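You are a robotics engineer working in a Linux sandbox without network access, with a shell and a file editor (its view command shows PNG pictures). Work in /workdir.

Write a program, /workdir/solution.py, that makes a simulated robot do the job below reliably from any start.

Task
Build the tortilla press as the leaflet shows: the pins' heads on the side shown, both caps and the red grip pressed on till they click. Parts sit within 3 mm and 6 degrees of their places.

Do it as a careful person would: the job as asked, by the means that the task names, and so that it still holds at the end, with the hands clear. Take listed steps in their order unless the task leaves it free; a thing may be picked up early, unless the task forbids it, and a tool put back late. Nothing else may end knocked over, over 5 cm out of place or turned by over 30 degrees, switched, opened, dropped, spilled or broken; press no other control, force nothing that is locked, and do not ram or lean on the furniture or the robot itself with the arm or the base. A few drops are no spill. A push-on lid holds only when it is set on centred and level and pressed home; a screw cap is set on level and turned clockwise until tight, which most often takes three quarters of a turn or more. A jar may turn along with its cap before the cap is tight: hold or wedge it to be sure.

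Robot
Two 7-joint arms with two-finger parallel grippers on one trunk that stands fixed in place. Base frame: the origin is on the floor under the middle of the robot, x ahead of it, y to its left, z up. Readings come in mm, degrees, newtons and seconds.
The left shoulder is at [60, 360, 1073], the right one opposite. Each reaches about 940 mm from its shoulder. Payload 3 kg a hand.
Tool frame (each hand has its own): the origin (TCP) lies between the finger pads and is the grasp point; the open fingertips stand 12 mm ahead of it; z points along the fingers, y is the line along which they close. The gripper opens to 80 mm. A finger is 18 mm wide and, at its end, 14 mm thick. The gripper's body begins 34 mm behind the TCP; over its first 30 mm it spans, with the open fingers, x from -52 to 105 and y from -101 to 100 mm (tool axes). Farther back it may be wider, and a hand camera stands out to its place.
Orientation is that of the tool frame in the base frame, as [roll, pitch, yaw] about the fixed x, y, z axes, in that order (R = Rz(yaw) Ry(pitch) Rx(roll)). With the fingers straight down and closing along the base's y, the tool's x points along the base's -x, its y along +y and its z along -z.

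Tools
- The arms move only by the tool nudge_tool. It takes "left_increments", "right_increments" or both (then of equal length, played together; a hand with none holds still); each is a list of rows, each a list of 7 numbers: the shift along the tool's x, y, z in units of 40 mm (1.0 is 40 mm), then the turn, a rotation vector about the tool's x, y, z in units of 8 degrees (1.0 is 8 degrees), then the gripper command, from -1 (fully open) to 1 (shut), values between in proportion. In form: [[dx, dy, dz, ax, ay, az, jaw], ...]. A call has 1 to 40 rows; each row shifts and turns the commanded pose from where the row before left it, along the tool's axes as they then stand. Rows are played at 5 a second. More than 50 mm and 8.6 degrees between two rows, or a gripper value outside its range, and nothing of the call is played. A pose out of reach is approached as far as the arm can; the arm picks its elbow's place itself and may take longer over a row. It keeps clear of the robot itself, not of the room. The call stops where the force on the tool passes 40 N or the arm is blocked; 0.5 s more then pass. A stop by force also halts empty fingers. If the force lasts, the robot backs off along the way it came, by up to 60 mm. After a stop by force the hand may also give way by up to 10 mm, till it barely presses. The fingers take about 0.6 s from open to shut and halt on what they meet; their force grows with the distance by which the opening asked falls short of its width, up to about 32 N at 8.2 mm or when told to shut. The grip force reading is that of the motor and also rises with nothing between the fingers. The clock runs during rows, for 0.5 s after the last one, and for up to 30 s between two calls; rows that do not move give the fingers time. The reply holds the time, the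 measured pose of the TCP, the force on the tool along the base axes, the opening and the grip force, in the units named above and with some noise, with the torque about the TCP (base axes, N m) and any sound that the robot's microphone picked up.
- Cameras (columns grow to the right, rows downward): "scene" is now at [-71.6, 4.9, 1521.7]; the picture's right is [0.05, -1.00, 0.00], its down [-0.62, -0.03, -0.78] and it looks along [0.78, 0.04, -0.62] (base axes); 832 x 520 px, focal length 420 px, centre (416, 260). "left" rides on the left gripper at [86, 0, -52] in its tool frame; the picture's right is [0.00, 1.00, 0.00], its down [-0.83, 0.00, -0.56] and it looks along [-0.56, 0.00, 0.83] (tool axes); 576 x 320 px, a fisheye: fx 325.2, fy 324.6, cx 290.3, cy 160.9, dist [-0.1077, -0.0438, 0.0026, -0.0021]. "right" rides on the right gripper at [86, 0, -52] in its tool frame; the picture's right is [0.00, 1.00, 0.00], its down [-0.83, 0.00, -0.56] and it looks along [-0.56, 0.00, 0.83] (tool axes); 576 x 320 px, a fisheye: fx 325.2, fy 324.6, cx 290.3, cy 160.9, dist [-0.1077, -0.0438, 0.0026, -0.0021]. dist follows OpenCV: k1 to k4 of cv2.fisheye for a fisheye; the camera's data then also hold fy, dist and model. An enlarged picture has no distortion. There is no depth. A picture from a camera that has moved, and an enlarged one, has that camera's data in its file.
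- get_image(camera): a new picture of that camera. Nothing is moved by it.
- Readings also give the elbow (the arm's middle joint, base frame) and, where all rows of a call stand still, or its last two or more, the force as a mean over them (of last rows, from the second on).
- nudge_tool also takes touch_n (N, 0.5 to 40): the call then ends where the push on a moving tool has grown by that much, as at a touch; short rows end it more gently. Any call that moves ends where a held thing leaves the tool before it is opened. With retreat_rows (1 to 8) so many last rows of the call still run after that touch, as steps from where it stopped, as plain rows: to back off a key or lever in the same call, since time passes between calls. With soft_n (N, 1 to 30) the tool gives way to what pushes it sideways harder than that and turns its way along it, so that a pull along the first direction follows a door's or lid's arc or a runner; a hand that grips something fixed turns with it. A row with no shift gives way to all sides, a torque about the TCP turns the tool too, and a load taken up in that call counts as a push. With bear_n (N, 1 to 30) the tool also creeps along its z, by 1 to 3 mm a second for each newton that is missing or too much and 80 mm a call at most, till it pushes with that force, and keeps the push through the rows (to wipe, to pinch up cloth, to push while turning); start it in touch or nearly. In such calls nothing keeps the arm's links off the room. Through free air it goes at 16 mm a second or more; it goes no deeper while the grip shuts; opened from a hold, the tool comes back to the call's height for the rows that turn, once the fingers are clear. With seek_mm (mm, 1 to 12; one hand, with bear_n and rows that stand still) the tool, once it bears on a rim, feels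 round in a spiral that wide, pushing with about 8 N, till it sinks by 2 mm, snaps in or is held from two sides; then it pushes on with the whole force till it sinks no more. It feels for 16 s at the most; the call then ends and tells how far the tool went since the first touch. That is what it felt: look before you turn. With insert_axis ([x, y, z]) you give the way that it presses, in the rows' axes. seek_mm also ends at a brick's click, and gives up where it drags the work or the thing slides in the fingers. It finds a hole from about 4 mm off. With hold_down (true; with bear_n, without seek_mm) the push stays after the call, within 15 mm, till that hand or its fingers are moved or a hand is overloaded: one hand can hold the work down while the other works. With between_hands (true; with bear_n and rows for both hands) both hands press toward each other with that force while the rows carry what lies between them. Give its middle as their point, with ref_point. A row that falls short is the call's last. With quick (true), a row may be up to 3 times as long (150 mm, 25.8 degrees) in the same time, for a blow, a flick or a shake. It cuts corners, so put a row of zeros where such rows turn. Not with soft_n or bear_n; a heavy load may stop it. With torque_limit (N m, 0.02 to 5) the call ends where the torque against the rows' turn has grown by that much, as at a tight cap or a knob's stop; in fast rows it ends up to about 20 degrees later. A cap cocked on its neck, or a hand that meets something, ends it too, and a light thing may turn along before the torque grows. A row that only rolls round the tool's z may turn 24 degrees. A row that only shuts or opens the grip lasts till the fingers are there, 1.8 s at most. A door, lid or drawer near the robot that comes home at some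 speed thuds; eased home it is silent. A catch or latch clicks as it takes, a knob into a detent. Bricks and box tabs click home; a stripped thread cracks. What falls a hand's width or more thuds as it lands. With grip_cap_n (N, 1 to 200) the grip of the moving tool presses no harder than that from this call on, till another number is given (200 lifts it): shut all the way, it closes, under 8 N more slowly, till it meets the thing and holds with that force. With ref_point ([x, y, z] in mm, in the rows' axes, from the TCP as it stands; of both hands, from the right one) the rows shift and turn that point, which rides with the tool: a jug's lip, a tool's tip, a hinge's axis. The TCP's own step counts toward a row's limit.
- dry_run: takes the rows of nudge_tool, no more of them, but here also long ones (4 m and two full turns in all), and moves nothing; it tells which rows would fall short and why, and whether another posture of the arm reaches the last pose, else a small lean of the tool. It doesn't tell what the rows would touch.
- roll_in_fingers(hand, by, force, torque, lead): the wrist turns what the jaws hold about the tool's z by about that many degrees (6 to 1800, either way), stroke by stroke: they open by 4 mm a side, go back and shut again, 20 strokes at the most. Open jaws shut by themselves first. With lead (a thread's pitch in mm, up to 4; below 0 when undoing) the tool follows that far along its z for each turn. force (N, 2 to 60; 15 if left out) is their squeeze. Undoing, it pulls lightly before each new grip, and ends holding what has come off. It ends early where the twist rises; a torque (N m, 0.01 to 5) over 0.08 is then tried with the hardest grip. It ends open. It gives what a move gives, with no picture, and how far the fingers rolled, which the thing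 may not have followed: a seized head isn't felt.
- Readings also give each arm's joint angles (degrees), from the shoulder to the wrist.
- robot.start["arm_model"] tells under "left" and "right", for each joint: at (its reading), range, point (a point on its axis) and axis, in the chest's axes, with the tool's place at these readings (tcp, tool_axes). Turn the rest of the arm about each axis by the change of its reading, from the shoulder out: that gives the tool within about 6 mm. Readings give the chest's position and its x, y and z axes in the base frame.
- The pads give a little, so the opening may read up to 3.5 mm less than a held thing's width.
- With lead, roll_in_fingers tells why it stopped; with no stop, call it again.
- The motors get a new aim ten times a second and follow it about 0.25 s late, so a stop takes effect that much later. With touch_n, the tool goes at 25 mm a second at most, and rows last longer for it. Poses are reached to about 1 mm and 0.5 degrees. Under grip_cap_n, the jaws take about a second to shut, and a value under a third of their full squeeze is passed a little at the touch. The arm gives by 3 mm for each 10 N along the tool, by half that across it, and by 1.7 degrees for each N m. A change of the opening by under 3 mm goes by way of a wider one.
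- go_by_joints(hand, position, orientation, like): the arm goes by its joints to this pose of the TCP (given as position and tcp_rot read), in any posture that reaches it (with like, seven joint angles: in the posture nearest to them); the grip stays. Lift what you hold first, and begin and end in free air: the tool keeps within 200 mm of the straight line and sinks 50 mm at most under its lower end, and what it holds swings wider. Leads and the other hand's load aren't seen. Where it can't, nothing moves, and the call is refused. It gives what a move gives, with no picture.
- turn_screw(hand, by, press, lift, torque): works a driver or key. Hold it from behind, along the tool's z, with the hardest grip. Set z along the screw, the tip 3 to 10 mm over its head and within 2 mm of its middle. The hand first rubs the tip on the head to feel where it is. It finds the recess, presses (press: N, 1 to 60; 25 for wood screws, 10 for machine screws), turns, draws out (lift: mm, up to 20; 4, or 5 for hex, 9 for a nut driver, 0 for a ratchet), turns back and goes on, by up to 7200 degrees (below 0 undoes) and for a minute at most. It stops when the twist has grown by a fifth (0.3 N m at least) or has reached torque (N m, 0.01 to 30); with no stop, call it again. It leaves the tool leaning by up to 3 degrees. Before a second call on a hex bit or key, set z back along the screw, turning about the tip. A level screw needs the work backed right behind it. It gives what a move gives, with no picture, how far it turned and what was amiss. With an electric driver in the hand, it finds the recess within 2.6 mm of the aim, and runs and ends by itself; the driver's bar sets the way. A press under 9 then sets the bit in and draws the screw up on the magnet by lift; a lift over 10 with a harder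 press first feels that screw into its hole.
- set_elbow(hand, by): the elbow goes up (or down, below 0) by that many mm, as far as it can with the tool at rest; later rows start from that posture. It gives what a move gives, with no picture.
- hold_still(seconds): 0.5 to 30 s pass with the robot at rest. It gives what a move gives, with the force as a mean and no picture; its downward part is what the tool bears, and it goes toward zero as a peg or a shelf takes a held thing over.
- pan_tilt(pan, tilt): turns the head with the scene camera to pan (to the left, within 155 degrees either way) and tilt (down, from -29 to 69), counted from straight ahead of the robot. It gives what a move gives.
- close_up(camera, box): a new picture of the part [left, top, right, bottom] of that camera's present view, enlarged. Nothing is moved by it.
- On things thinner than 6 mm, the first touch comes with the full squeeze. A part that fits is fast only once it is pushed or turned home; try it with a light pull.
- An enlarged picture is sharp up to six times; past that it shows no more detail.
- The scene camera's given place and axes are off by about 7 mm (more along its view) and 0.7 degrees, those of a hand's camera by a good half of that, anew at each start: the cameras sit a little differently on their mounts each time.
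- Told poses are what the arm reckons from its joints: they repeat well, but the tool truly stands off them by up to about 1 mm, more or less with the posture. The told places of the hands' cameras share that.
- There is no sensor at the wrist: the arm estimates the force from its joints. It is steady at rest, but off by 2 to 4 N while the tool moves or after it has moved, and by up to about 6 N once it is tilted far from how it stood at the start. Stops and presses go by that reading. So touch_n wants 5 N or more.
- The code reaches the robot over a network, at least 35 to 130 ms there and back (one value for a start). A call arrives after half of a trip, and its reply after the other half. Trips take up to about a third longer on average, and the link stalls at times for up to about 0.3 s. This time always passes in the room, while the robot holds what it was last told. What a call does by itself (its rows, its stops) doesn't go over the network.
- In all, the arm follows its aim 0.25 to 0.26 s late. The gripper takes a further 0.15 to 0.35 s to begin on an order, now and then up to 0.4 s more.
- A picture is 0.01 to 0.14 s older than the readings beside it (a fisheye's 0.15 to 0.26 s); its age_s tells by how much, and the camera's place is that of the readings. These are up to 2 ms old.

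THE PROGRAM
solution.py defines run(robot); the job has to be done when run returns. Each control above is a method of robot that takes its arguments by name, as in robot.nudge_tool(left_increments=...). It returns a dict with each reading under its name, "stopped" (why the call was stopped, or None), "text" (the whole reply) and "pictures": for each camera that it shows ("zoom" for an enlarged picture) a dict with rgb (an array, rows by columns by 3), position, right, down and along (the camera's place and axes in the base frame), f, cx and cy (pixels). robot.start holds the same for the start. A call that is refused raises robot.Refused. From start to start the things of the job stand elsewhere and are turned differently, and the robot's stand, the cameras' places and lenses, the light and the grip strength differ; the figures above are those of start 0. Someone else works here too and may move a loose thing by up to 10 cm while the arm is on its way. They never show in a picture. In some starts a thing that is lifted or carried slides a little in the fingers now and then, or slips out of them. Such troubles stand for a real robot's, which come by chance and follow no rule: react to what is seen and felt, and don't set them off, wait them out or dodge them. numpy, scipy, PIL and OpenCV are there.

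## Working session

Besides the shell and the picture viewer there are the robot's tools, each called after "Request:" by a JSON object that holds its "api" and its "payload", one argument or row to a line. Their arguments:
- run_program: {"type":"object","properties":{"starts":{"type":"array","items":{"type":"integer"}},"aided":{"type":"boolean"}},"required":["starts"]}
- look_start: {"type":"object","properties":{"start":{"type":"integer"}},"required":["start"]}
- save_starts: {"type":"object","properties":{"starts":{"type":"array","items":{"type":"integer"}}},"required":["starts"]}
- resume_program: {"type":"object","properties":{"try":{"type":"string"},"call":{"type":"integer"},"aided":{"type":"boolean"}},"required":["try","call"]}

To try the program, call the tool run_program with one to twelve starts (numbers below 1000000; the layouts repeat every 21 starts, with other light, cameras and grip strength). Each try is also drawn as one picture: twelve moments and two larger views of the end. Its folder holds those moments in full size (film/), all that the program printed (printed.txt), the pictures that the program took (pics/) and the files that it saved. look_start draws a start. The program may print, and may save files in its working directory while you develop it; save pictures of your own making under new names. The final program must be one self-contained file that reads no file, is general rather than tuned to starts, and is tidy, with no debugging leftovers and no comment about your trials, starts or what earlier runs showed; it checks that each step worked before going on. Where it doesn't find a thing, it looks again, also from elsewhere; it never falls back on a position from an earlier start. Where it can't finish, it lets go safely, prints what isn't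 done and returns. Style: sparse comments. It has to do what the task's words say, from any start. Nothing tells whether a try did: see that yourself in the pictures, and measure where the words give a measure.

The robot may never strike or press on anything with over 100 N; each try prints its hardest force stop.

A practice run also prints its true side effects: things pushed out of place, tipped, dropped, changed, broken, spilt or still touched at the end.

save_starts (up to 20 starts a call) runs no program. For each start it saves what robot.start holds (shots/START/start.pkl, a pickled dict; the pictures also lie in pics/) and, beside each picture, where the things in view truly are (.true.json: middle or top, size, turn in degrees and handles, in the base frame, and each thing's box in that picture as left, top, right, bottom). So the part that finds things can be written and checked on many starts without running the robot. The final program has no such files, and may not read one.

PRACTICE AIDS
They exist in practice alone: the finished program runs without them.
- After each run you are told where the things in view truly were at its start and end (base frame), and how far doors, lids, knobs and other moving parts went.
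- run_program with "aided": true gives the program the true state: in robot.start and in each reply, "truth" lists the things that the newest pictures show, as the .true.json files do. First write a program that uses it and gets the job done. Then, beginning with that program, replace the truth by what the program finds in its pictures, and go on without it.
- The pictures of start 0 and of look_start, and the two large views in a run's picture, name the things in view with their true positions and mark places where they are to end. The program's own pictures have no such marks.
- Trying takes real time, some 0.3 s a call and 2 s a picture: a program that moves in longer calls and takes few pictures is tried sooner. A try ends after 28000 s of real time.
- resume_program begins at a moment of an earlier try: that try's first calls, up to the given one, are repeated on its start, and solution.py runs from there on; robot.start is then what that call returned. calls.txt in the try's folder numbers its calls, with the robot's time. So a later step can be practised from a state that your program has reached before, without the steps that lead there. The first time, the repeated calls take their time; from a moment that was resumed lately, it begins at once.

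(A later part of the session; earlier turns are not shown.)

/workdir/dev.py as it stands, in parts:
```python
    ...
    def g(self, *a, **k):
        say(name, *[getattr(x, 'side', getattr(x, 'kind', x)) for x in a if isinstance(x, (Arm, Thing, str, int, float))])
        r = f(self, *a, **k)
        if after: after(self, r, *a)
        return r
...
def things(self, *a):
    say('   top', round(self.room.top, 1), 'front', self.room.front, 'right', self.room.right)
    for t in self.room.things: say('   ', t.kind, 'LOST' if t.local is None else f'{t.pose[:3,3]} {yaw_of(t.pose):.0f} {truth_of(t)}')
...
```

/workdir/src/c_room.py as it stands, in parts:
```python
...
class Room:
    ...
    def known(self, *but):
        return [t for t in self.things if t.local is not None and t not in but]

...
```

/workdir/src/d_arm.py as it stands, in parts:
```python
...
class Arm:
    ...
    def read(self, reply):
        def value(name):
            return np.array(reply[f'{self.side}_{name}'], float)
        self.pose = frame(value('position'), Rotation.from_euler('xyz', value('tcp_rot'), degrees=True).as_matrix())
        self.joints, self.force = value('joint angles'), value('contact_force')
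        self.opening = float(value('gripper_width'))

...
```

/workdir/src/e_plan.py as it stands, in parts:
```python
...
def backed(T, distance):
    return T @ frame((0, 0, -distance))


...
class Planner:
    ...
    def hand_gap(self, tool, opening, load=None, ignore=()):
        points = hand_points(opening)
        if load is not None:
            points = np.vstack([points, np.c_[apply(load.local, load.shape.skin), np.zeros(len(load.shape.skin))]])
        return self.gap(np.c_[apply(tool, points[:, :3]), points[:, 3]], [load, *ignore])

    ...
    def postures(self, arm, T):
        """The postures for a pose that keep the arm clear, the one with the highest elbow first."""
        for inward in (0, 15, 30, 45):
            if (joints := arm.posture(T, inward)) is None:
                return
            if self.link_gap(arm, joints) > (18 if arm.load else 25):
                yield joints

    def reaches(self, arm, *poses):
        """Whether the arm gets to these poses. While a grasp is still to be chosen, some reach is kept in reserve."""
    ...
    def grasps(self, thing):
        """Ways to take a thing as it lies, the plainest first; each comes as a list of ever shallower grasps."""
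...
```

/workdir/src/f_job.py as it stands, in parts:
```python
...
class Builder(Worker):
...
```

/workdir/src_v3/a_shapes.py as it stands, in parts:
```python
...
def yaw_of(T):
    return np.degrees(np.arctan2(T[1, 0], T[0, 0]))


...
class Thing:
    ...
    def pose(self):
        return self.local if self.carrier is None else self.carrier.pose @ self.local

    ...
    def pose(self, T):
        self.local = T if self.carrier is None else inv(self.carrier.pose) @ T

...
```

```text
...................................................................................................
...................................................................................................
...................................................................................................
...................................................................................................
...................................................................................................
...................................................................................................
...................................................................................................
...................................................................................................
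...................................................................................................
...................................................................................................
...................................................................................................
...................................................................................................
...................................................................................................

[322 594s] END 5 [(276, 'the pin is out of reach'), (285, 'the pin is out of reach'), (294, 'the pin is out of reach'), (303, 'the pin is out of reach'), (312, 'the pin is out of reach'), (321, 'the pin is out of reach')] cpu 46

start 24: the program ran to its end; ended at 500 s after 288 calls; force stops 1, the hardest at 40 N; side effects: none; picture: runs/021_start24/film.png
truly, at the start (base frame, mm): press base middle [797.0, 83.0, 970.0], turned 2.0 degrees; top plate middle [619.0, 351.0, 940.0], turned 76.0 degrees; pressure block middle [634.0, 540.0, 930.0], turned 178.0 degrees; press lever middle [726.0, -62.0, 926.0], turned 171.0 degrees; pivot pin middle [833.0, -253.0, 930.0], turned 114.0 degrees; pivot pin middle [884.0, -231.0, 930.0], turned 114.0 degrees; lever grip middle [751.0, -163.0, 929.0], turned 175.0 degrees; pin cap middle [609.0, -130.0, 924.0], turned 4.0 degrees; pin cap middle [623.0, -309.0, 924.0], turned -26.0 degrees; tortilla press leaflet middle [846.0, 453.0, 1048.0], turned -90.0 degrees; pin rest middle [864.0, -254.0, 923.0], turned -66.0 degrees
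truly, at the end (base frame, mm): press base middle [651.0, 128.0, 970.0], turned 0.0 degrees; top plate middle [634.0, 127.0, 973.0], turned -1.0 degrees; pressure block middle [705.0, 126.0, 983.0], turned -1.0 degrees; press lever middle [639.0, 128.0, 1009.0], turned 3.0 degrees; pivot pin middle [542.0, 125.0, 977.0], turned 0.0 degrees; pivot pin middle [884.0, -231.0, 930.0], turned -173.0 degrees; lever grip middle [751.0, -163.0, 929.0], turned 175.0 degrees; pin cap middle [542.0, 171.0, 977.0], turned 0.0 degrees; pin cap middle [623.0, -309.0, 924.0], turned -26.0 degrees
truly, parts that move: wrap drawer slides from 0 (shut) to 357 (open) mm: 0 at the start, 0 to 0 on the way, 0 at the end; baking tool drawer slides from 0 (shut) to 357 (open) mm: 0 at the start, 0 to 0 on the way, 0 at the end
-0.2  1.3] yaw -0 tilt 0
[287 493s] measure block block
[287 493s]   fit refit block [285] 0.92 moved [-1.4 -0.2  1. ] [-0.2 -0.1 -0.3]
[287 493s]    error block True [-0.8 -1.3  1. ] 1.0293025836004523 err [-0.7  0.2  0.9] yaw -0 tilt 0 | base err [ 0.2 -0.2  1.3] yaw -0 tilt 0
[287 493s] measure lever lever
[287 493s]   fit refit lever [285] 0.92 moved [0.2 0.2 1.4] [-0.1  0.6 -0.1]
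[287 493s]    error lever True [-0.9  0.2  1.4] 0.609477403507628 err [0.6 0.1 1.5] yaw -3 tilt 90 | base err [ 0.2 -0.2  1.3] yaw -0 tilt 0
[287 493s] STEP high pin cpu 39
[287 493s] SETBACK the pin is out of reach
Setback: the pin is out of reach.
[287 493s] free_hands
Not fitted: high pin, high cap, grip.
...................................................................................................
...................................................................................................
...................................................................................................
...................................................................................................
...................................................................................................
...................................................................................................
...................................................................................................
...................................................................................................
...................................................................................................
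...................................................................................................
...................................................................................................
...................................................................................................
...................................................................................................
...................................................................................................
...................................................................................................

[288 500s] END 5 [(57, 'the base met something'), (154, 'the block is not where it was'), (242, 'the pin is out of reach'), (251, 'the pin is out of reach'), (260, 'the pin is out of reach'), (269, 'the pin is out of reach'), (278, 'the pin is out of reach'), (287, 'the pin is out of reach')] cpu 41

start 25: the program ran to its end; ended at 686 s after 362 calls; force stops 0; side effects: none; picture: runs/021_start25/film.png
truly, at the start (base frame, mm): press base middle [829.0, 72.0, 970.0], turned -3.0 degrees; top plate middle [694.0, 302.0, 940.0], turned -82.0 degrees; pressure block middle [630.0, 529.0, 930.0], turned -74.0 degrees; press lever middle [770.0, -76.0, 926.0], turned 177.0 degrees; pivot pin middle [760.0, -205.0, 930.0], turned 101.0 degrees; pivot pin middle [815.0, -194.0, 930.0], turned 101.0 degrees; lever grip middle [649.0, -138.0, 929.0], turned -174.0 degrees; pin cap middle [628.0, -231.0, 924.0], turned 0.0 degrees; pin cap middle [626.0, -295.0, 924.0], turned -34.0 degrees; tortilla press leaflet middle [909.0, 425.0, 1048.0], turned -91.0 degrees
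truly, at the end (base frame, mm): press base middle [699.0, 113.0, 970.0], turned -1.0 degrees; top plate middle [682.0, 113.0, 973.0], turned -2.0 degrees; pressure block middle [752.0, 111.0, 983.0], turned 178.0 degrees; press lever middle [689.0, 114.0, 1009.0], turned 6.0 degrees; pivot pin middle [804.0, 108.0, 1008.0], turned -1.0 degrees; pivot pin middle [589.0, 112.0, 977.0], turned -2.0 degrees; lever grip middle [547.0, 117.0, 1009.0], turned -85.0 degrees; pin cap middle [590.0, 158.0, 977.0], turned -2.0 degrees; pin cap middle [805.0, 155.0, 1008.0], turned -1.0 degrees
truly, parts that move: wrap drawer slides from 0 (shut) to 357 (open) mm: 0 at the start, 0 to 0 on the way, 0 at the end; baking tool drawer slides from 0 (shut) to 357 (open) mm: 0 at the start, 0 to 0 on the way, 0 at the end
 1.3] yaw -0 tilt 90 | base err [ 0.1 -0.1  2. ] yaw -0 tilt 0
[361 681s] measure grip grip
[361 681s]   fit refit grip [359] 0.97 moved [0.4 0.3 0. ] [-0.1 -1.  -0. ]
[361 681s]    error grip True [0.5 1.2 0. ] 1.0670266120919154 err [0.5 0.  0.9] yaw -6 tilt 90 | base err [ 0.1 -0.1  2. ] yaw -0 tilt 0
The plate is 0.6 mm and 0.9 degrees from its place.
The low pin is 0.6 mm and 0.8 degrees from its place.
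The low cap is 0.6 mm and 0.5 degrees from its place.
The block is 2.2 mm and 1.0 degrees from its place.
The lever is 2.1 mm and 0.7 degrees from its place.
The high pin is 1.7 mm and 0.6 degrees from its place.
The high cap is 0.7 mm and 0.2 degrees from its place.
The grip is 1.3 mm and 1.1 degrees from its place.
[361 681s] free_hands
The press is built.
...................................................................................................
...................................................................................................
...................................................................................................
...................................................................................................
...................................................................................................
...................................................................................................
...................................................................................................
...................................................................................................
...................................................................................................
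...................................................................................................
...................................................................................................
...................................................................................................
...................................................................................................
...................................................................................................
...................................................................................................

[362 686s] END 8 [(129, 'the left hand did not get to its place (stopped in row 17 (left hand): the held thing left the tool; the commanded pose is now the measured one)'), (129, 'the cap has slipped out of the hand')] cpu 32

start 39: the program ran to its end; ended at 708 s after 392 calls; force stops 1, the hardest at 40 N; side effects: none; picture: runs/021_start39/film.png
truly, at the start (base frame, mm): press base middle [808.0, -21.0, 970.0], turned -6.0 degrees; top plate middle [650.0, 270.0, 940.0], turned 169.0 degrees; pressure block middle [704.0, 480.0, 930.0], turned -26.0 degrees; press lever middle [728.0, -166.0, 926.0], turned 177.0 degrees; pivot pin middle [719.0, -368.0, 930.0], turned 127.0 degrees; pivot pin middle [763.0, -335.0, 930.0], turned 127.0 degrees; lever grip middle [596.0, -253.0, 929.0], turned -178.0 degrees; pin cap middle [611.0, -298.0, 924.0], turned -18.0 degrees; pin cap middle [629.0, -417.0, 924.0], turned -10.0 degrees; pin rest middle [749.0, -362.0, 923.0], turned -53.0 degrees; tortilla press leaflet middle [879.0, 310.0, 1048.0], turned -90.0 degrees
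truly, at the end (base frame, mm): press base middle [645.0, 9.0, 970.0], turned -6.0 degrees; top plate middle [628.0, 10.0, 973.0], turned -7.0 degrees; pressure block middle [699.0, 1.0, 983.0], turned 173.0 degrees; press lever middle [646.0, -123.0, 926.0], turned 78.0 degrees; pivot pin middle [719.0, -368.0, 930.0], turned 74.0 degrees; pivot pin middle [537.0, 17.0, 977.0], turned -6.0 degrees; lever grip middle [596.0, -253.0, 929.0], turned -178.0 degrees; pin cap middle [611.0, -298.0, 924.0], turned -18.0 degrees; pin cap middle [542.0, 64.0, 977.0], turned 175.0 degrees
truly, parts that move: wrap drawer slides from 0 (shut) to 357 (open) mm: 0 at the start, 0 to 0 on the way, 0 at the end; baking tool drawer slides from 0 (shut) to 357 (open) mm: 0 at the start, 0 to 0 on the way, 0 at the end
rr [0.5 0.5 1.3] yaw -0 tilt 0
[391 699s] STEP lever cpu 57
[391 699s] SETBACK the lever is out of reach
Setback: the lever is out of reach.
[391 699s] free_hands
Not fitted: lever, high pin, high cap, grip.
...................................................................................................
...................................................................................................
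...................................................................................................
...................................................................................................
...................................................................................................
...................................................................................................
...................................................................................................
...................................................................................................
...................................................................................................
...................................................................................................
...................................................................................................
...................................................................................................
...................................................................................................
...................................................................................................
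...................................................................................................

[392 708s] END 4 [(22, 'the base met something'), (39, 'the plate is not where it was'), (63, 'the left hand did not get to its place (stopped in row 7 (left hand): the held thing left the tool; the commanded pose is now the measured one)'), (63, 'the plate has slipped out of the hand'), (139, 'the base met something'), (161, 'the base met something'), (291, 'the block is not seen in the hand'), (342, 'the right hand did not get to its place (stopped in row 14 (right hand): the held thing left the tool; the commanded pose is now the measured one)'), (342, 'the lever has slipped out of the hand'), (353, 'the lever is out of reach'), (362, 'the lever is out of reach'), (372, 'the lever is out of reach'), (382, 'the lever is out of reach'), (391, 'the lever is out of reach')] cpu 61

start 35: the program ran to its end; ended at 629 s after 318 calls; force stops 0; side effects: none; picture: runs/021_start35/film.png
truly, at the start (base frame, mm): press base middle [775.0, 21.0, 970.0], turned 178.0 degrees; top plate middle [605.0, 257.0, 940.0], turned 99.0 degrees; pressure block middle [669.0, 452.0, 930.0], turned -158.0 degrees; press lever middle [797.0, -135.0, 926.0], turned 179.0 degrees; pivot pin middle [745.0, -284.0, 930.0], turned 52.0 degrees; pivot pin middle [789.0, -318.0, 930.0], turned 52.0 degrees; lever grip middle [572.0, -123.0, 929.0], turned -179.0 degrees; pin cap middle [637.0, -165.0, 924.0], turned 14.0 degrees; pin cap middle [631.0, -339.0, 924.0], turned 37.0 degrees; pin rest middle [758.0, -312.0, 923.0], turned -128.0 degrees; tortilla press leaflet middle [880.0, 374.0, 1048.0], turned -91.0 degrees
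truly, at the end (base frame, mm): press base middle [647.0, 61.0, 970.0], turned 5.0 degrees; top plate middle [629.0, 58.0, 973.0], turned 4.0 degrees; pressure block middle [700.0, 63.0, 983.0], turned 4.0 degrees; press lever middle [638.0, 60.0, 1009.0], turned 3.0 degrees; pivot pin middle [753.0, 66.0, 1008.0], turned 5.0 degrees; pivot pin middle [539.0, 49.0, 977.0], turned 5.0 degrees; lever grip middle [496.0, 48.0, 1009.0], turned -85.0 degrees; pin cap middle [535.0, 95.0, 977.0], turned 5.0 degrees; pin cap middle [749.0, 112.0, 1008.0], turned 5.0 degrees
truly, parts that move: wrap drawer slides from 0 (shut) to 357 (open) mm: 0 at the start, 0 to 0 on the way, 0 at the end; baking tool drawer slides from 0 (shut) to 357 (open) mm: 0 at the start, 0 to 0 on the way, 0 at the end
.3 0.4] yaw -1 tilt 90 | base err [0.1 0.3 1.1] yaw -0 tilt 0
[317 624s] measure grip grip
[317 624s]   fit refit grip [315] 0.93 moved [ 0.5 -0.1 -0.1] [-0.1 -2.1  0.3]
[317 624s]    error grip True [0.7 0.  0. ] 2.142422316540482 err [0.2 0.9 0.3] yaw 0 tilt 90 | base err [0.1 0.3 1.1] yaw -0 tilt 0
The plate is 1.7 mm and 0.6 degrees from its place.
The low pin is 0.6 mm and 0.5 degrees from its place.
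The low cap is 2.6 mm and 0.5 degrees from its place.
The block is 2.4 mm and 0.6 degrees from its place.
The lever is 2.4 mm and 1.1 degrees from its place.
The high pin is 1.1 mm and 0.3 degrees from its place.
The high cap is 1.5 mm and 0.9 degrees from its place.
The grip is 0.7 mm and 2.1 degrees from its place.
[317 624s] free_hands
The press is built.
...................................................................................................
...................................................................................................
...................................................................................................
...................................................................................................
...................................................................................................
...................................................................................................
...................................................................................................
...................................................................................................
...................................................................................................
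...................................................................................................
...................................................................................................
...................................................................................................
...................................................................................................
...................................................................................................
...................................................................................................

[318 629s] END 8 [(276, 'the right hand did not get to its place (stopped in row 11 (right hand): the held thing left the tool; the commanded pose is now the measured one)'), (276, 'the grip has slipped out of the hand')] cpu 30

start 22: the program ran to its end; ended at 481 s after 275 calls; force stops 1, the hardest at 40 N; side effects: none; picture: runs/021_start22/film.png
truly, at the start (base frame, mm): press base middle [746.0, -76.0, 970.0], turned 4.0 degrees; top plate middle [650.0, 199.0, 940.0], turned 79.0 degrees; pressure block middle [659.0, 390.0, 930.0], turned -19.0 degrees; press lever middle [735.0, -205.0, 926.0], turned -179.0 degrees; pivot pin middle [820.0, -381.0, 930.0], turned 93.0 degrees; pivot pin middle [876.0, -379.0, 930.0], turned 93.0 degrees; lever grip middle [593.0, -301.0, 929.0], turned 179.0 degrees; pin cap middle [725.0, -276.0, 924.0], turned 31.0 degrees; pin cap middle [655.0, -422.0, 924.0], turned 27.0 degrees; tortilla press leaflet middle [870.0, 279.0, 1048.0], turned -91.0 degrees
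truly, at the end (base frame, mm): press base middle [644.0, -28.0, 970.0], turned -2.0 degrees; top plate middle [627.0, -28.0, 973.0], turned -3.0 degrees; pressure block middle [698.0, -32.0, 983.0], turned -3.0 degrees; press lever middle [634.0, -28.0, 1009.0], turned -3.0 degrees; pivot pin middle [535.0, -27.0, 977.0], turned -2.0 degrees; pivot pin middle [877.0, -377.0, 930.0], turned -146.0 degrees; lever grip middle [593.0, -301.0, 929.0], turned 179.0 degrees; pin cap middle [725.0, -276.0, 924.0], turned 31.0 degrees; pin cap middle [537.0, 19.0, 977.0], turned -2.0 degrees
truly, parts that move: wrap drawer slides from 0 (shut) to 357 (open) mm: 0 at the start, 0 to 0 on the way, 0 at the end; baking tool drawer slides from 0 (shut) to 357 (open) mm: 0 at the start, 0 to 0 on the way, 0 at the end
lock True [-0.9 -1.3  1.3] 1.490478300401339 err [0.  0.9 2.3] yaw -1 tilt 0 | base err [1.2 0.3 2.1] yaw -0 tilt 0
[274 476s] measure lever lever
[274 476s]   fit refit lever [272] 0.92 moved [-0.1 -0.3  1.2] [-0.1  0.5  0.1]
[274 476s]    error lever True [-0.6 -0.5  1.2] 0.4978792390141254 err [-0.3  0.3  2.1] yaw 1 tilt 90 | base err [1.2 0.3 2.1] yaw -0 tilt 0
[274 476s] STEP high pin cpu 40
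[274 476s] SETBACK the pin is out of reach
Setback: the pin is out of reach.
[274 476s] free_hands
Not fitted: high pin, high cap, grip.
...................................................................................................
...................................................................................................
...................................................................................................
...................................................................................................
...................................................................................................
...................................................................................................
...................................................................................................
...................................................................................................
...................................................................................................
...................................................................................................
...................................................................................................
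...................................................................................................
...................................................................................................
...................................................................................................
...................................................................................................

[275 481s] END 5 [(25, 'the left hand did not get to its place (stopped in row 14 (left hand): the held thing left the tool; the commanded pose is now the measured one)'), (25, 'the plate has slipped out of the hand'), (70, 'the base met something'), (227, 'the pin is out of reach'), (238, 'the pin is out of reach'), (247, 'the pin is out of reach'), (256, 'the pin is out of reach'), (265, 'the pin is out of reach'), (274, 'the pin is out of reach')] cpu 41

start 28: the program ran to its end; ended at 760 s after 402 calls; force stops 1, the hardest at 40 N; side effects: none; picture: runs/021_start28/film.png
truly, at the start (base frame, mm): press base middle [796.0, 15.0, 970.0], turned -1.0 degrees; top plate middle [657.0, 247.0, 940.0], turned 104.0 degrees; pressure block middle [595.0, 437.0, 930.0], turned -129.0 degrees; press lever middle [791.0, -124.0, 926.0], turned -174.0 degrees; pivot pin middle [783.0, -258.0, 930.0], turned 78.0 degrees; pivot pin middle [838.0, -269.0, 930.0], turned 78.0 degrees; lever grip middle [582.0, -146.0, 929.0], turned 180.0 degrees; pin cap middle [657.0, -294.0, 924.0], turned 26.0 degrees; pin cap middle [561.0, -354.0, 924.0], turned 10.0 degrees; pin rest middle [808.0, -276.0, 923.0], turned -102.0 degrees
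truly, at the end (base frame, mm): press base middle [643.0, 58.0, 970.0], turned -4.0 degrees; top plate middle [627.0, 60.0, 973.0], turned -4.0 degrees; pressure block middle [698.0, 54.0, 983.0], turned 176.0 degrees; press lever middle [634.0, 59.0, 1009.0], turned -6.0 degrees; pivot pin middle [535.0, 62.0, 977.0], turned -4.0 degrees; pivot pin middle [748.0, 47.0, 1008.0], turned -4.0 degrees; lever grip middle [492.0, 69.0, 1009.0], turned -80.0 degrees; pin cap middle [752.0, 93.0, 1008.0], turned -4.0 degrees; pin cap middle [538.0, 109.0, 977.0], turned -4.0 degrees
truly, parts that move: wrap drawer slides from 0 (shut) to 357 (open) mm: 0 at the start, 0 to 0 on the way, 0 at the end; baking tool drawer slides from 0 (shut) to 357 (open) mm: 0 at the start, 0 to 0 on the way, 0 at the end
399] 0.78 moved [ 0.6 -0.1  0.5] [-0.2  1.7 -0.2]
[401 755s]    error high cap True [ 0.6 -0.6  0.1] 0.4085214783093126 err [ 0.5 -0.3  2. ] yaw 0 tilt 90 | base err [ 0.7 -0.5  2.3] yaw -0 tilt 0
[401 755s] measure grip grip
[401 755s]   fit refit grip [399] 0.91 moved [0.3 0.2 0.8] [-0.1 -1.  -0.1]
[401 755s]    error grip True [0.8 0.3 0.9] 0.746890400364741 err [ 0.7 -0.3  1.9] yaw -14 tilt 90 | base err [ 0.7 -0.5  2.3] yaw -0 tilt 0
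The plate is 2.1 mm and 0.3 degrees from its place.
The low pin is 1.7 mm and 0.7 degrees from its place.
The low cap is 1.6 mm and 0.5 degrees from its place.
The block is 2.1 mm and 1.4 degrees from its place.
The high pin is 1.0 mm and 0.2 degrees from its place.
The high cap is 0.8 mm and 0.4 degrees from its place.
The grip is 1.2 mm and 0.7 degrees from its place.
[401 755s] free_hands
The press is built.
...................................................................................................
...................................................................................................
...................................................................................................
...................................................................................................
...................................................................................................
...................................................................................................
...................................................................................................
...................................................................................................
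...................................................................................................
...................................................................................................
...................................................................................................
...................................................................................................
...................................................................................................
...................................................................................................
...................................................................................................

[402 760s] END 8 [(54, 'the base met something'), (90, 'the fingers did not close on the pin'), (123, 'the pin is not where it was')] cpu 38
```

```bash
cd /workdir; for s in 33 32 24 22; do echo == $s; grep -n "STEP\|SETBACK\| pick\|put_down\|holds" runs/021_start$s/printed.txt | cut -c1-140 | head -24; grep -A12 "overview" runs/021_start$s/printed.txt | grep "pin\|rest\|front" | tail -4; done
```

```text
== 33
21:[12 11s] STEP plate cpu 8
22:[12 11s] pick left plate
30:[24 36s]    holds plate w 32.0 [ 6.6 -0.1 34.7] joints [ -13.3   14.4    5.1  115.2   -1.6   50.5 -105.7]
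45:[34 64s] STEP low pin cpu 10
57:[48 89s] pick right pin
66:[55 104s]    holds pin w 80.0 [ 855.4 -114.   931.2] joints [ 22.8  55.4 -26.2  56.   48.2  69.7 -87.9]
67:[55 104s] pick right pin
75:[59 113s]    holds pin w 80.0 [ 908.9 -123.6  930.7] joints [ 43.9  64.1 -53.1  58.9  41.2  52.1  15.3]
76:[59 113s] pick right pin
84:[71 137s]    holds pin w 20.8 [40.6  0.1 20. ] joints [ 31.1  64.  -46.   48.4  59.4  77.5  95.6]
85:[71 137s] put_down right
91:[76 152s] pick right pin
100:[88 176s]    holds pin w 20.8 [-41.7  -0.2   7. ] joints [ 28.9   6.8 -12.6 129.3   2.4  44.  104.4]
116:[97 203s] STEP low cap cpu 20
117:[97 203s] pick right cap
126:[107 222s]    holds cap w 20.8 [-3.1  0.   6.1] joints [ 33.7  29.2 -21.7  99.4  -1.3  49.3  72.5]
127:[107 222s] put_down right
133:[112 236s] pick left cap
142:[123 257s]    holds cap w 20.8 [-3.3  0.   6.2] joints [ 10.1  23.   30.3 109.4 -29.6  52.8 101.7]
163:[145 306s] STEP block cpu 22
164:[145 306s] pick left block
172:[155 324s]    holds block w 55.6 [-0.3 -0.   2.1] joints [-26.8  21.3  -1.7 107.2   0.9  51.7  18.6]
196:[169 347s] STEP lever cpu 24
197:[169 347s] pick right lever
[235 445s]    top 915.7 front 502.0 right -356.0
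[235 445s]     rest [ 879.3 -119.8  918.5] 79 
[235 445s]     pin [ 908.9 -123.6  930.7] 78 err [-1.2 -0.9  0.7] yaw -28 tilt 90
[235 445s]     pin [539.7 170.7 978.4] 89 err [ 0.7 -0.6  1.4] yaw 0 tilt 90
== 32
21:[12 11s] STEP plate cpu 8
22:[12 11s] pick left plate
30:[24 37s]    holds plate w 31.9 [ 6.   0.  34.4] joints [ -3.   15.1  -1.  114.    0.7  51.   72.1]
53:[45 93s] STEP low pin cpu 10
116:[132 250s] pick right pin
125:[145 279s]    holds pin w 21.1 [42.  -0.  -2.3] joints [ 29.6  59.9 -31.8  49.7  17.6  68.7  72.2]
126:[145 279s] put_down right
132:[150 293s] pick right pin
140:[161 313s]    holds pin w 20.9 [-41.8  -0.1   6.3] joints [ 26.7   7.  -10.3 129.    1.7  44.3 104.6]
163:[174 342s] STEP low cap cpu 23
164:[174 342s] pick right cap
173:[185 362s]    holds cap w 21.1 [-2.8  0.   5. ] joints [ 33.4  36.3 -24.3  88.5   3.   56.3  82. ]
174:[185 362s] put_down right
181:[190 375s] pick left cap
191:[202 398s]    holds cap w 21.1 [-3.1  0.   5.8] joints [ 35.5  20.    2.7 110.3 -17.   49.5  93.6]
212:[222 443s] STEP block cpu 26
213:[222 443s] pick left block
221:[235 465s]    holds block w 55.7 [-0.7 -0.   1.5] joints [  10.8   30.2  -35.5  100.5   20.6   55.8 -169.2]
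239:[248 488s] STEP lever cpu 27
240:[248 488s] pick right lever
248:[261 514s]    holds lever w 31.9 [-4.6 -0.   1.7] joints [23.  35.5  2.5 85.2 -1.8 59.4 25.7]
272:[276 538s] STEP high pin cpu 29
273:[276 538s] SETBACK the pin is out of reach
309:[285 548s] STEP high pin cpu 32
[317 584s]    top 915.8 front 502.0 right -404.0
[317 584s]     rest [ 861.8 -140.5  915.5] 116 
[317 584s]     pin [ 888.7 -128.6  929.9] 117 err [ 3.8 -0.9 -0.1] yaw 26 tilt 90
[317 584s]     pin [530.7 142.4 977.8] 94 err [0.7 0.1 0.8] yaw 1 tilt 90
== 24
21:[12 12s] STEP plate cpu 9
22:[12 12s] pick left plate
30:[25 40s]    holds plate w 31.9 [ 9.8 -0.1 33.6] joints [  2.6   8.6  -1.1 123.6  -7.8  47.1  83.3]
53:[47 90s] STEP low pin cpu 11
61:[57 108s] SETBACK the base met something
86:[68 122s] STEP low pin cpu 13
98:[82 148s] pick right pin
109:[97 174s]    holds pin w 20.8 [41.2 -0.  -5.9] joints [ 14.4  53.4 -12.4  56.5  -1.9  67.3  74.5]
132:[111 207s] STEP low cap cpu 16
133:[111 207s] pick left cap
143:[124 237s]    holds cap w 20.8 [-2.8 -0.   5.4] joints [ 32.9  35.3   8.9  88.5   4.3  48.1 -47. ]
164:[148 286s] STEP block cpu 18
165:[148 286s] pick left block
172:[154 298s] SETBACK the block is not where it was
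203:[165 315s] STEP block cpu 20
204:[165 315s] pick left block
212:[176 338s]    holds block w 55.6 [0.2 0.  2. ] joints [-40.7  25.1  34.3 107.1 -17.1  53.    1.9]
255:[215 387s] STEP lever cpu 22
256:[215 387s] pick right lever
264:[229 415s]    holds lever w 31.6 [-4.8  0.   9.8] joints [21.6 38.1  3.8 79.6 -2.9 62.5 36. ]
281:[242 440s] STEP high pin cpu 23
282:[242 440s] SETBACK the pin is out of reach
318:[251 450s] STEP high pin cpu 27
319:[251 450s] SETBACK the pin is out of reach
[283 489s]    top 914.9 front 502.0 right -408.0
[283 489s]     rest [ 859.8 -243.7  914.1] 114 
[283 489s]     pin [ 887.5 -233.   928.2] 115 err [ 3.6 -2.4 -1.8] yaw 18 tilt 90
[283 489s]     pin [542.7 125.  978.1] 90 err [ 0.7 -0.4  1.1] yaw -0 tilt 90
== 22
21:[12 11s] STEP plate cpu 9
22:[12 11s] pick left plate
31:[24 40s]    holds plate w 32.0 [-15.6   0.1  33.8] joints [ 25.2  18.4  -6.4 109.1 -19.   56.9 -70.8]
34:[25 43s] SETBACK the left hand did not get to its place (stopped in row 14 (left hand): the held thing left the tool; the commanded pose 
38:[25 43s] SETBACK the plate has slipped out of the hand
58:[36 58s] STEP plate cpu 12
59:[36 58s] pick left plate
67:[49 82s]    holds plate w 32.0 [-16.3  -0.   33.8] joints [ 21.8   8.6   0.  122.7 -22.1  53.7 -66.8]
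82:[59 108s] STEP low pin cpu 13
90:[70 133s] SETBACK the base met something
115:[81 145s] STEP low pin cpu 15
127:[95 168s] pick right pin
136:[108 190s]    holds pin w 20.7 [-41.    0.1  11.6] joints [-17.5  51.4  17.2  60.   -1.6  71.8 -98.7]
159:[124 220s] STEP low cap cpu 18
160:[124 220s] pick right cap
169:[134 240s]    holds cap w 20.7 [-2.7 -0.   5.6] joints [-23.8  14.9  20.5 120.4 -23.8  41.3  74.7]
170:[134 240s] put_down right
176:[140 259s] pick left cap
185:[151 280s]    holds cap w 20.9 [-3.   0.   5.4] joints [ 14.2   7.2   9.9 132.3   6.4  29.6 -26.5]
206:[173 325s] STEP block cpu 21
207:[173 325s] pick left block
215:[184 346s]    holds block w 55.7 [-0.4  0.   2. ] joints [   8.5   19.4  -11.7  109.8    2.    56.5 -202.6]
240:[198 368s] STEP lever cpu 22
241:[198 368s] pick right lever
[270 471s]    top 915.5 front 500.0 right -554.0
[270 471s]     rest [ 851.6 -380.6  913.7] 93 
[270 471s]     pin [ 880.9 -375.8  927.8] 94 err [ 4.   0.8 -2.2] yaw -30 tilt 90
[270 471s]     pin [536.3 -26.9 978. ] 88 err [ 1.3 -0.2  1. ] yaw -0 tilt 90
```

```bash
cd /workdir; cat src/a_shapes.py | sed -n 1,298p
```

```text
"""Builds the tortilla press. Lengths are in mm, angles in degrees, poses are 4 x 4 matrices."""
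import contextlib
import itertools

import cv2
import numpy as np
from numpy.linalg import inv, norm
from scipy.spatial.transform import Rotation

X, Y, Z = np.eye(3)


class Setback(Exception):
    """A step did not work out; it may be tried again."""


# ---------------------------------------------------------------- geometry

def rot(vector):
    return Rotation.from_rotvec(np.array(vector, float), degrees=True).as_matrix()


def turn_of(R):
    return Rotation.from_matrix(R[:3, :3]).as_rotvec(degrees=True)


def frame(p=(0, 0, 0), R=np.eye(3)):
    T = np.eye(4)
    T[:3, :3], T[:3, 3] = R, p
    return T


def level(x, y, z, yaw=0):
    return frame((x, y, z), rot(Z * yaw))


def shifted(T, by):
    return frame(T[:3, 3] + by, T[:3, :3])


def turned(T, vector, pivot=None):
    pivot = T[:3, 3] if pivot is None else pivot
    R = rot(vector)
    return frame(pivot + R @ (T[:3, 3] - pivot), R @ T[:3, :3])


def apply(T, points):
    return np.asarray(points) @ T[:3, :3].T + T[:3, 3]


def unit(v):
    return v / np.maximum(norm(v, axis=-1, keepdims=True), 1e-9)


def yaw_of(T):
    return np.degrees(np.arctan2(T[1, 0], T[0, 0]))


def wrap(angle, period=360):
    return (angle + period / 2) % period - period / 2


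def swing(a, b):
    """The shortest turn that takes direction a to direction b."""
    axis = np.cross(a, b)
    return unit(axis) * np.degrees(np.arctan2(norm(axis), a @ b))


def apart(A, B):
    return norm(A[:3, 3] - B[:3, 3]), norm(turn_of(inv(A) @ B))


def grid(*axes):
    return np.stack(np.meshgrid(*axes, indexing='ij'), -1).reshape(-1, len(axes))


def spread(reach, step):
    n = int(np.ceil(reach / step))
    return np.arange(-n, n + 1) * step


def cube(middle, half):
    return middle + grid(*[[-half, half]] * 3)


def thinned(array, most):
    return array[np.linspace(0, len(array) - 1, min(most, len(array))).astype(int)]


# ---------------------------------------------------------------- shapes of the parts

def arc(u, v, radius, start, end, n):
    a = np.radians(np.linspace(start, end, n))
    return np.c_[u + radius * np.cos(a), v + radius * np.sin(a)]


def polygon(n, flats, phase):
    return arc(0, 0, flats / 2 / np.cos(np.pi / n), phase, phase + 360, n + 1)[:-1]


def disc(diameter, u=0, v=0):
    return arc(u, v, diameter / 2, 0, 360, 25)[:-1]


def rect(u0, u1, v0, v1):
    return np.array([[u0, v0], [u1, v0], [u1, v1], [u0, v1]], float)


def rounded(u0, u1, v0, v1, r):
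    corners = rect(u0 + r, u1 - r, v0 + r, v1 - r)
    return np.vstack([arc(u, v, r, 180 + 90 * i, 270 + 90 * i, 4) for i, (u, v) in enumerate(corners)])


def lift(profile, axis, w):
    return np.insert(profile, axis, w, axis=1)


class Solid:
    """A convex profile drawn out along an axis, with bevelled ends."""

    def __init__(self, profile, axis, lo, hi, colour=None, bevels=(0, 0)):
        mid, half = (profile.max(0) + profile.min(0)) / 2, np.ptp(profile, axis=0) / 2
        layers = [(lo, bevels[0]), (lo + bevels[0], 0), (hi - bevels[1], 0), (hi, bevels[1])]
        rings = np.array([lift(mid + (profile - mid) * (1 - b / half), axis, w) for w, b in dict.fromkeys(layers)])
        ahead = np.roll(rings, -1, 1)
        sides = unit(np.cross(ahead[:-1] - rings[:-1], rings[1:] - rings[:-1]))
        sides *= np.sign(((rings[:-1] - rings.mean((0, 1))) * sides).sum(-1))[..., None]
        end = lift(0 * profile, axis, 1)[None]
        faces = np.concatenate([-end, sides, end])
        around = np.stack([rings, ahead, faces[:-1], faces[1:]], 2)
        along = np.stack([rings[:-1], rings[1:], sides, np.roll(sides, 1, 1)], 2)
        self.edges = np.concatenate([around, along]).reshape(-1, 4, 3)
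        self.normals = np.vstack([sides.reshape(-1, 3), -end[0, 0], end[0, 0]])
        self.offsets = np.r_[(sides * rings[:-1]).sum(-1).ravel(), -lo, hi]
        self.lo, self.hi = rings.min((0, 1)), rings.max((0, 1))
        self.colour = colour

    def distance(self, points):
        outside = norm(np.maximum(np.maximum(self.lo - points, points - self.hi), 0), axis=1)
        near = outside < 25
        outside[near] = np.maximum(np.where(outside[near] > 0, outside[near], -np.inf),
                                   (points[near] @ self.normals.T - self.offsets).max(1))
        return outside

    def blocks(self, points, rays):
        hit = norm(np.cross((self.lo + self.hi) / 2 - points, rays), axis=1) < norm(self.hi - self.lo) / 2
        rate = rays[hit] @ self.normals.T
        t = (self.offsets - 0.15 - points[hit] @ self.normals.T) / np.where(abs(rate) < 1e-9, 1e-9, rate)
        hit[hit] = np.maximum(np.where(rate < 0, t, 0).max(1), 0) < np.where(rate >= 0, t, 1e9).min(1)
        return hit


def mark(a, b, normal):
    """Lines drawn on a face."""
    a, b, normal = np.broadcast_arrays(np.atleast_2d(a), b, normal)
    return np.stack([a, b, normal, normal], 1).astype(float)


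def hole(diameter, u, v, axis, w, side):
    ring = lift(disc(diameter, u, v), axis, w)
    return mark(ring, np.roll(ring, -1, 0), np.eye(3)[axis] * side)


def groove(profile, x):
    ring = lift(profile, 0, x)
    ahead = np.roll(ring, -1, 0)
    return mark(ring, ahead, unit((ring + ahead) * [0, 1, 1]))


class Shape:
    """Solids and marks, with points on their edges and inside them for matching pictures."""

    def __init__(self, solids, marks=(), step=2.0, height=0.0, period=None, outline=True):
        self.solids, self.height, self.period = solids, height, period
        features = [s.edges for s in solids if outline] + list(marks)
        edges = np.concatenate(features)
        counts = np.maximum(1, np.round(norm(edges[:, 1] - edges[:, 0], axis=1) / step)).astype(int)
        a, b, self.face1, self.face2 = np.repeat(edges, counts, 0).transpose(1, 0, 2)
        self.points = a + (b - a) * np.concatenate([(np.arange(n) + 0.5) / n for n in counts])[:, None]
        self.tangents = unit(b - a)
        self.feature = np.repeat(np.repeat(np.arange(len(features)), list(map(len, features))), counts)
        self.drawn = self.feature >= len(features) - len(marks)
        self.sharp = (self.face1 * self.face2).sum(1) < 0.87
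        self.lo, self.hi = np.min([s.lo for s in solids], 0), np.max([s.hi for s in solids], 0)
        self.centre, self.radius = (self.lo + self.hi) / 2, norm(self.hi - self.lo) / 2
        self.corners = grid(*zip(self.lo, self.hi))
        self.skin = thinned(self.points[~self.drawn], 400)
        self.inner = {}
        for colour in sorted({s.colour for s in solids} - {None}):
            own = [s for s in solids if s.colour == colour]
            cloud = np.vstack([s.lo + (s.hi - s.lo) * grid(*[np.linspace(0.1, 0.9, 5)] * 3) for s in own])
            self.inner[colour] = thinned(cloud[np.min([s.distance(cloud) for s in own], 0) < -0.5], 97)

    def distance(self, points):
        return np.min([s.distance(points) for s in self.solids], 0)


def base_shape():
    solids = [Solid(rounded(-126, 126, -85, 85, 2.3), 2, 2.4, 32.5, 'brown', (1.8, 1.8)),
              Solid(rect(118, 122, 30, 93.9), 1, -17, 17, 'brown')]
    marks = []
    for (x, top, z), y in itertools.product([(-109.2, 78.7, 62.6), (105.2, 110, 94)], (-25.05, 25.05)):
        profile = np.vstack([[[x - 17, 30], [x + 17, 30]], arc(x + 7, top - 10, 10, 0, 90, 7),
                             arc(x - 7, top - 10, 10, 90, 180, 7)])
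        solids.append(Solid(profile, 1, y - 8.05, y + 8.05, 'brown', (1, 1)))
        for side in (-1, 1):
            marks.append(hole(11.2, x, z, 1, y + 8.05 * side, side))
    return Shape(solids, marks)


def plate_shape():
    arm = np.vstack([[[35.2, 20], [35.2, 41.9]], arc(-92.65, 30.95, 10.95, 90, 270, 13)])
    return Shape([Solid(rounded(-72.8, 103.6, -85, 85, 6), 2, 0, 20, 'brown', (1.4, 1.4)),
                  Solid(arm, 1, -16, 16, 'beech', (0.5, 0.5)),
                  Solid(disc(16, -53.3), 2, 40, 50, None, (0, 0.5))]
                 + [Solid(disc(8, 71.7, y), 2, 19, 32.1, 'beech', (0, 0.5)) for y in (-15, 15)],
                 [hole(11.1, -91.3, 30.3, 1, 16 * side, side) for side in (-1, 1)])


def block_shape():
    return Shape([Solid(rect(-20, 20, -28, 28), 2, -15, 15, 'teal', (1, 1))],
                 [hole(10.9, 0, y, 2, 15 * side, side) for y in (-15, 15) for side in (-1, 1)], 1.2, 15)


def lever_shape():
    bar = np.vstack([[[-99, 11], [-99, -11]], arc(116, 0, 11, -90, 90, 13)])
    return Shape([Solid(bar, 1, -16, 16, 'beech', (0.95, 0.95)), Solid(disc(9.8), 0, -127, -98, None, (0.9, 0))],
                 [hole(11.1, 116, 0, 1, 16 * side, side) for side in (-1, 1)], 2, 11)


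def socket_shape(profile, length, colour, bore, band):
    return Shape([Solid(profile, 0, -length / 2, length / 2, colour, (0.8, 0.8))],
                 [hole(bore + 1.6, 0, 0, 0, length / 2, 1), groove(profile, band)],
                 1, profile[:, 1].max(), 360 / len(profile))


def pin_solids(y=0, z=0):
    return [Solid(polygon(6, 19, 0) + [y, z], 0, -48.5, -30.4, 'steel', (1, 1)),
            Solid(disc(8, y, z), 0, -31.5, 47.8, 'steel', (0, 1.1))]


def rest_solids():
    return [Solid(rect(x0, x1, -60, 60), 2, z0, z1, 'beech')
            for x0, x1, z0, z1 in [(-49.5, 24, 0, 4.5), (-15.8, -7.8, 4, 16.7), (16.2, 24, 4, 16.7)]]


def leaflet_shape():
    def on_face(y, z):
        return [z * 148 / 265 - 0.1, y, z]
    face = unit(np.array([-265, 0, 148.0]))
    lines = [mark(on_face(-201, z), on_face(202, z), face) for z in (8, 85, 162, 238)]
    lines += [mark(on_face(y, 85), on_face(y, 238), face) for y in (-201, -100, 0.5, 101, 202)]
    return Shape([Solid(np.array([[0, 0], [193, 0], [148, 265.0]]), 1, -210, 210)], lines, 5)


def finger_shape(width):
    """Both fingers in the tool frame; the marks are the sharp edges of their pads."""
    solids, marks = [], []
    for side in (-1, 1):
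        def at(x, y, z):
            return [x, side * (width / 2 + y), z]
        tip, shank = rect(0, 14.6, -6.3, 10.5), np.array([[8.3, -6.3], [16, -6.3], [27, -21], [27, -34], [14, -34]])
        solids += [Solid((p + [width / 2, 0]) * [side, 1], 0, -x, x) for p, x in ((tip, 9), (shank, 10))]
        marks += [mark(a, b, X) for a, b in [
            (at(8.8, 9.3, -5.3), at(8.8, 9.3, 6)), (at(8.8, 2, 8.9), at(8.8, 12, 8.9)),
            (at(8.8, 2, -6.3), at(8.8, 8, -6.3)), (at(-8.7, 1, -6.3), at(-8.7, 7.3, -6.3)),
            (at(7.8, 8.3, -6.3), at(-7.7, 8.3, -6.3))]]
    return Shape(solids, marks, 0.5, outline=False)


SHAPES = {
    'base': base_shape(), 'plate': plate_shape(), 'block': block_shape(), 'lever': lever_shape(),
    'grip': socket_shape(polygon(8, 28, 22.5), 85, 'red', 10.9, 12.5),
    'cap': socket_shape(polygon(6, 19, 0), 20, 'brass', 8.8, -4),
    'pin': Shape(pin_solids(), (), 1, 9.5, 60), 'leaflet': leaflet_shape(), 'rest': Shape(rest_solids()),
    'full rest': Shape(rest_solids() + pin_solids(-28, 14.7) + pin_solids(28, 14.7)),
}


class Thing:
    """A part or a piece of the room. It lies loose, or goes along with its carrier: a hand or the base."""

    def __init__(self, kind):
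        self.kind, self.shape = kind, SHAPES[kind]
        self.carrier = self.local = None

    @property
    def pose(self):
        return self.local if self.carrier is None else self.carrier.pose @ self.local

    @pose.setter
    def pose(self, T):
        self.local = T if self.carrier is None else inv(self.carrier.pose) @ T

    def attach(self, carrier):
        T = self.pose
        self.carrier = carrier
        self.pose = T
```

```bash
cd /workdir; cat > ck.py <<'EOF'
import sys,pickle,glob,time
src=''.join(open(f).read() for f in sorted(glob.glob('/workdir/src/[a-h]_*.py')))
exec(compile(src,'sol','exec'))
np.set_printoptions(precision=1, suppress=True, linewidth=200)
class R0:
    class Refused(Exception): pass
def load(path):
    S=pickle.load(open(path,'rb')); r=R0(); r.start=S['start']; J=Builder(r)
    R = J.room; R.top, R.front, R.right = S['room']; J.body.scene, J.body.scene_error = S['scene'], S['scene_error']
    for t, (l, c) in zip(R.things, S['things']): t.local, t.carrier = l, c and getattr(J, c)
    for a, (m, k, l, w) in zip(J.body.arms, S['arms']): a.mount, a.asked, a.load, a.width = m, k, None if l is None else R.things[l], w
    J.fitted = {k: R.things[i] for k, i in S['fitted'].items()}
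    return J
def cks(run,seat): return sorted(glob.glob(f'/workdir/runs/{run}*/ck_{seat}_*.pkl'),key=lambda p:int(p.split('_')[-1][:-4]))
def desc(T):
    z=T[:3,2]; x=T[:3,0]; y=T[:3,1]
    return 'h%.0f t%.0f l%.0f'%(np.degrees(np.arctan2(y[0],-y[1]))+0,np.degrees(np.arcsin(-x[2]/max(np.hypot(x[2],z[2]),1e-9))),np.degrees(np.arcsin(y[2])))
EOF
cat > /tmp/a.py <<'EOF'
exec(open('/workdir/ck.py').read())
for s in (33,32,24,22):
    J=load(cks(f'021_start{s}','high_pin')[0]); P=J.plan; arm=J.right
    pin=[t for t in J.room.known(*J.fitted.values()) if t.kind=='pin'][0]
    print(s,pin.pose[:3,3],yaw_of(pin.pose),'rest',J.room.rest.pose[:3,3],yaw_of(J.room.rest.pose), 'in rest',(inv(J.room.rest.pose)@pin.pose)[:3,3], 'top',J.room.top)
    for bend in (50,36):
        P.bend=bend; n=0
        for depths in P.grasps(pin):
            if P.reaches(arm, depths[0].tool, backed(depths[-1].tool, 40)):
                gaps=[min(P.hand_gap(backed(g.tool, d), g.opening) for d in (0,12,30,60)) for g in depths]
                n+=1
                if n<7: print('  ',bend,depths[0].width,desc(depths[0].tool),np.array(gaps),next(P.postures(arm,depths[0].tool))[3].round())
        print(' n',n)
EOF
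python3 /tmp/a.py; python3 fake.py -v 12 11 3 1 | grep -o "[lr]:pin[^|]*|[^|]*|\|^[0-9]* ok"
```

```text
33 [ 908.9 -123.6  930.7] 77.6385962203281 rest [ 879.3 -119.8  918.5] 79.35896726742797 in rest [  1.7 -29.9  12.1] top 915.6777537907103
   50 18 h168 t25 l0 [-2.8 -1.8] 55.0
   50 18 h168 t33 l0 [-3.2 -3. ] 66.0
   50 18 h168 t42 l0 [-14.4 -13.6] 73.0
 n 3
   36 18 h168 t25 l0 [-2.8 -1.8] 55.0
   36 18 h168 t33 l0 [-3.2 -3. ] 66.0
   36 18 h168 t42 l0 [-14.4 -13.6] 73.0
 n 3
32 [ 888.7 -128.6  929.9] 116.99080601428545 rest [ 861.8 -140.5  915.5] 116.05324342837879 in rest [ -1.1 -29.4  14.3] top 915.8218148298726
   50 18 h-153 t25 l0 [-2.2 -1.3] 55.0
   50 18 h-153 t33 l0 [-3.2 -2.4] 67.0
   50 18 h-153 t42 l0 [-17.  -16.2] 73.0
 n 3
   36 18 h-153 t25 l0 [-2.2 -1.3] 55.0
   36 18 h-153 t33 l0 [-3.2 -2.4] 67.0
   36 18 h-153 t42 l0 [-17.  -16.2] 73.0
 n 3
24 [ 887.5 -233.   928.2] 114.51957787534273 rest [ 859.8 -243.7  914.1] 113.87071350370368 in rest [ -1.5 -29.6  14.1] top 914.8766504948386
   50 18 h-155 t18 l0 [-1.8 -0.8] 53.0
   50 18 h-155 t25 l0 [-2.7 -1.8] 64.0
   50 18 h-155 t33 l0 [-2.9 -2.9] 72.0
   50 18 h-155 t42 l0 [-17.9 -17.2] 77.0
 n 4
   36 18 h-155 t18 l0 [-1.8 -0.8] 53.0
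   36 22 h115 t25 l8 [-4.3 -3.  -2.9 -2.8] 40.0
   36 18 h-155 t25 l0 [-2.7 -1.8] 64.0
   36 22 h115 t33 l8 [-12.3 -11.1  -9.9  -8.6] 43.0
   36 18 h-155 t33 l0 [-2.9 -2.9] 72.0
   36 22 h115 t42 l8 [-30.8 -29.7 -28.6 -27.4] 45.0
 n 7
22 [ 879.9 -379.   928.1] 94.76570207113986 rest [ 851.6 -380.6  913.7] 93.15979414979188 in rest [ -0.1 -28.4  14.2] top 915.4561225791615
   50 18 h-175 t12 l0 [0.3 1.3] 57.0
   50 18 h-175 t18 l0 [-0.4  0.5] 68.0
   50 18 h-175 t25 l0 [-1.3 -0.4] 77.0
   50 18 h-175 t33 l0 [-2.4 -1.5] 84.0
   50 18 h5 t-12 l0 [0.3 1.3] 57.0
   50 18 h5 t-18 l0 [-0.4  0.5] 68.0
 n 7
   36 22 h-85 t6 l-8 [-2.8 -2.9 -2.4 -1.4] 39.0
   36 18 h-175 t12 l0 [0.3 1.3] 57.0
   36 22 h-85 t-0 l-8 [-2.9 -2.9 -2.2 -0.8] 44.0
   36 18 h-175 t18 l0 [-0.4  0.5] 68.0
   36 22 h95 t12 l8 [-3.2 -2.9 -2.9 -1.8] 49.0
   36 22 h95 t25 l4 [-2.9 -2.9 -2.1 -0.7] 37.0
 n 22
12 ok
r:pin22@347,-156,21 h-100 t12 l-4 | ->h-90 t12 l-8 |
r:pin18@396,-161,31 h170 t25 l0 | ->h0 t25 l-0 |
r:pin22@70,-208,14 h90 t0 l0 | ->h-90 t4 l-16 |
11 ok
r:pin22@346,-190,21 h116 t12 l4 | ->h90 t12 l24 |
r:pin18@389,-167,31 h-154 t25 l-0 | ->h45 t-35 l0 |
r:pin22@40,-220,14 h135 t12 l0 | ->h-90 t16 l-8 |
3 ok
r:pin22@346,-290,20 h114 t12 l0 | ->h90 t12 l24 |
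r:pin18@391,-269,31 h-156 t18 l0 | ->h0 t18 l0 |
r:pin22@70,-208,14 h90 t-0 l0 | ->h-90 t4 l-8 |
1 ok
r:pin22@324,-424,20 h-87 t12 l-0 | ->h-90 t12 l-8 |
r:pin18@377,-419,31 h-177 t12 l0 | ->h-90 t12 l0 |
r:pin22@113,-250,14 h-0 t12 l0 | ->h-90 t16 l-8 |
```

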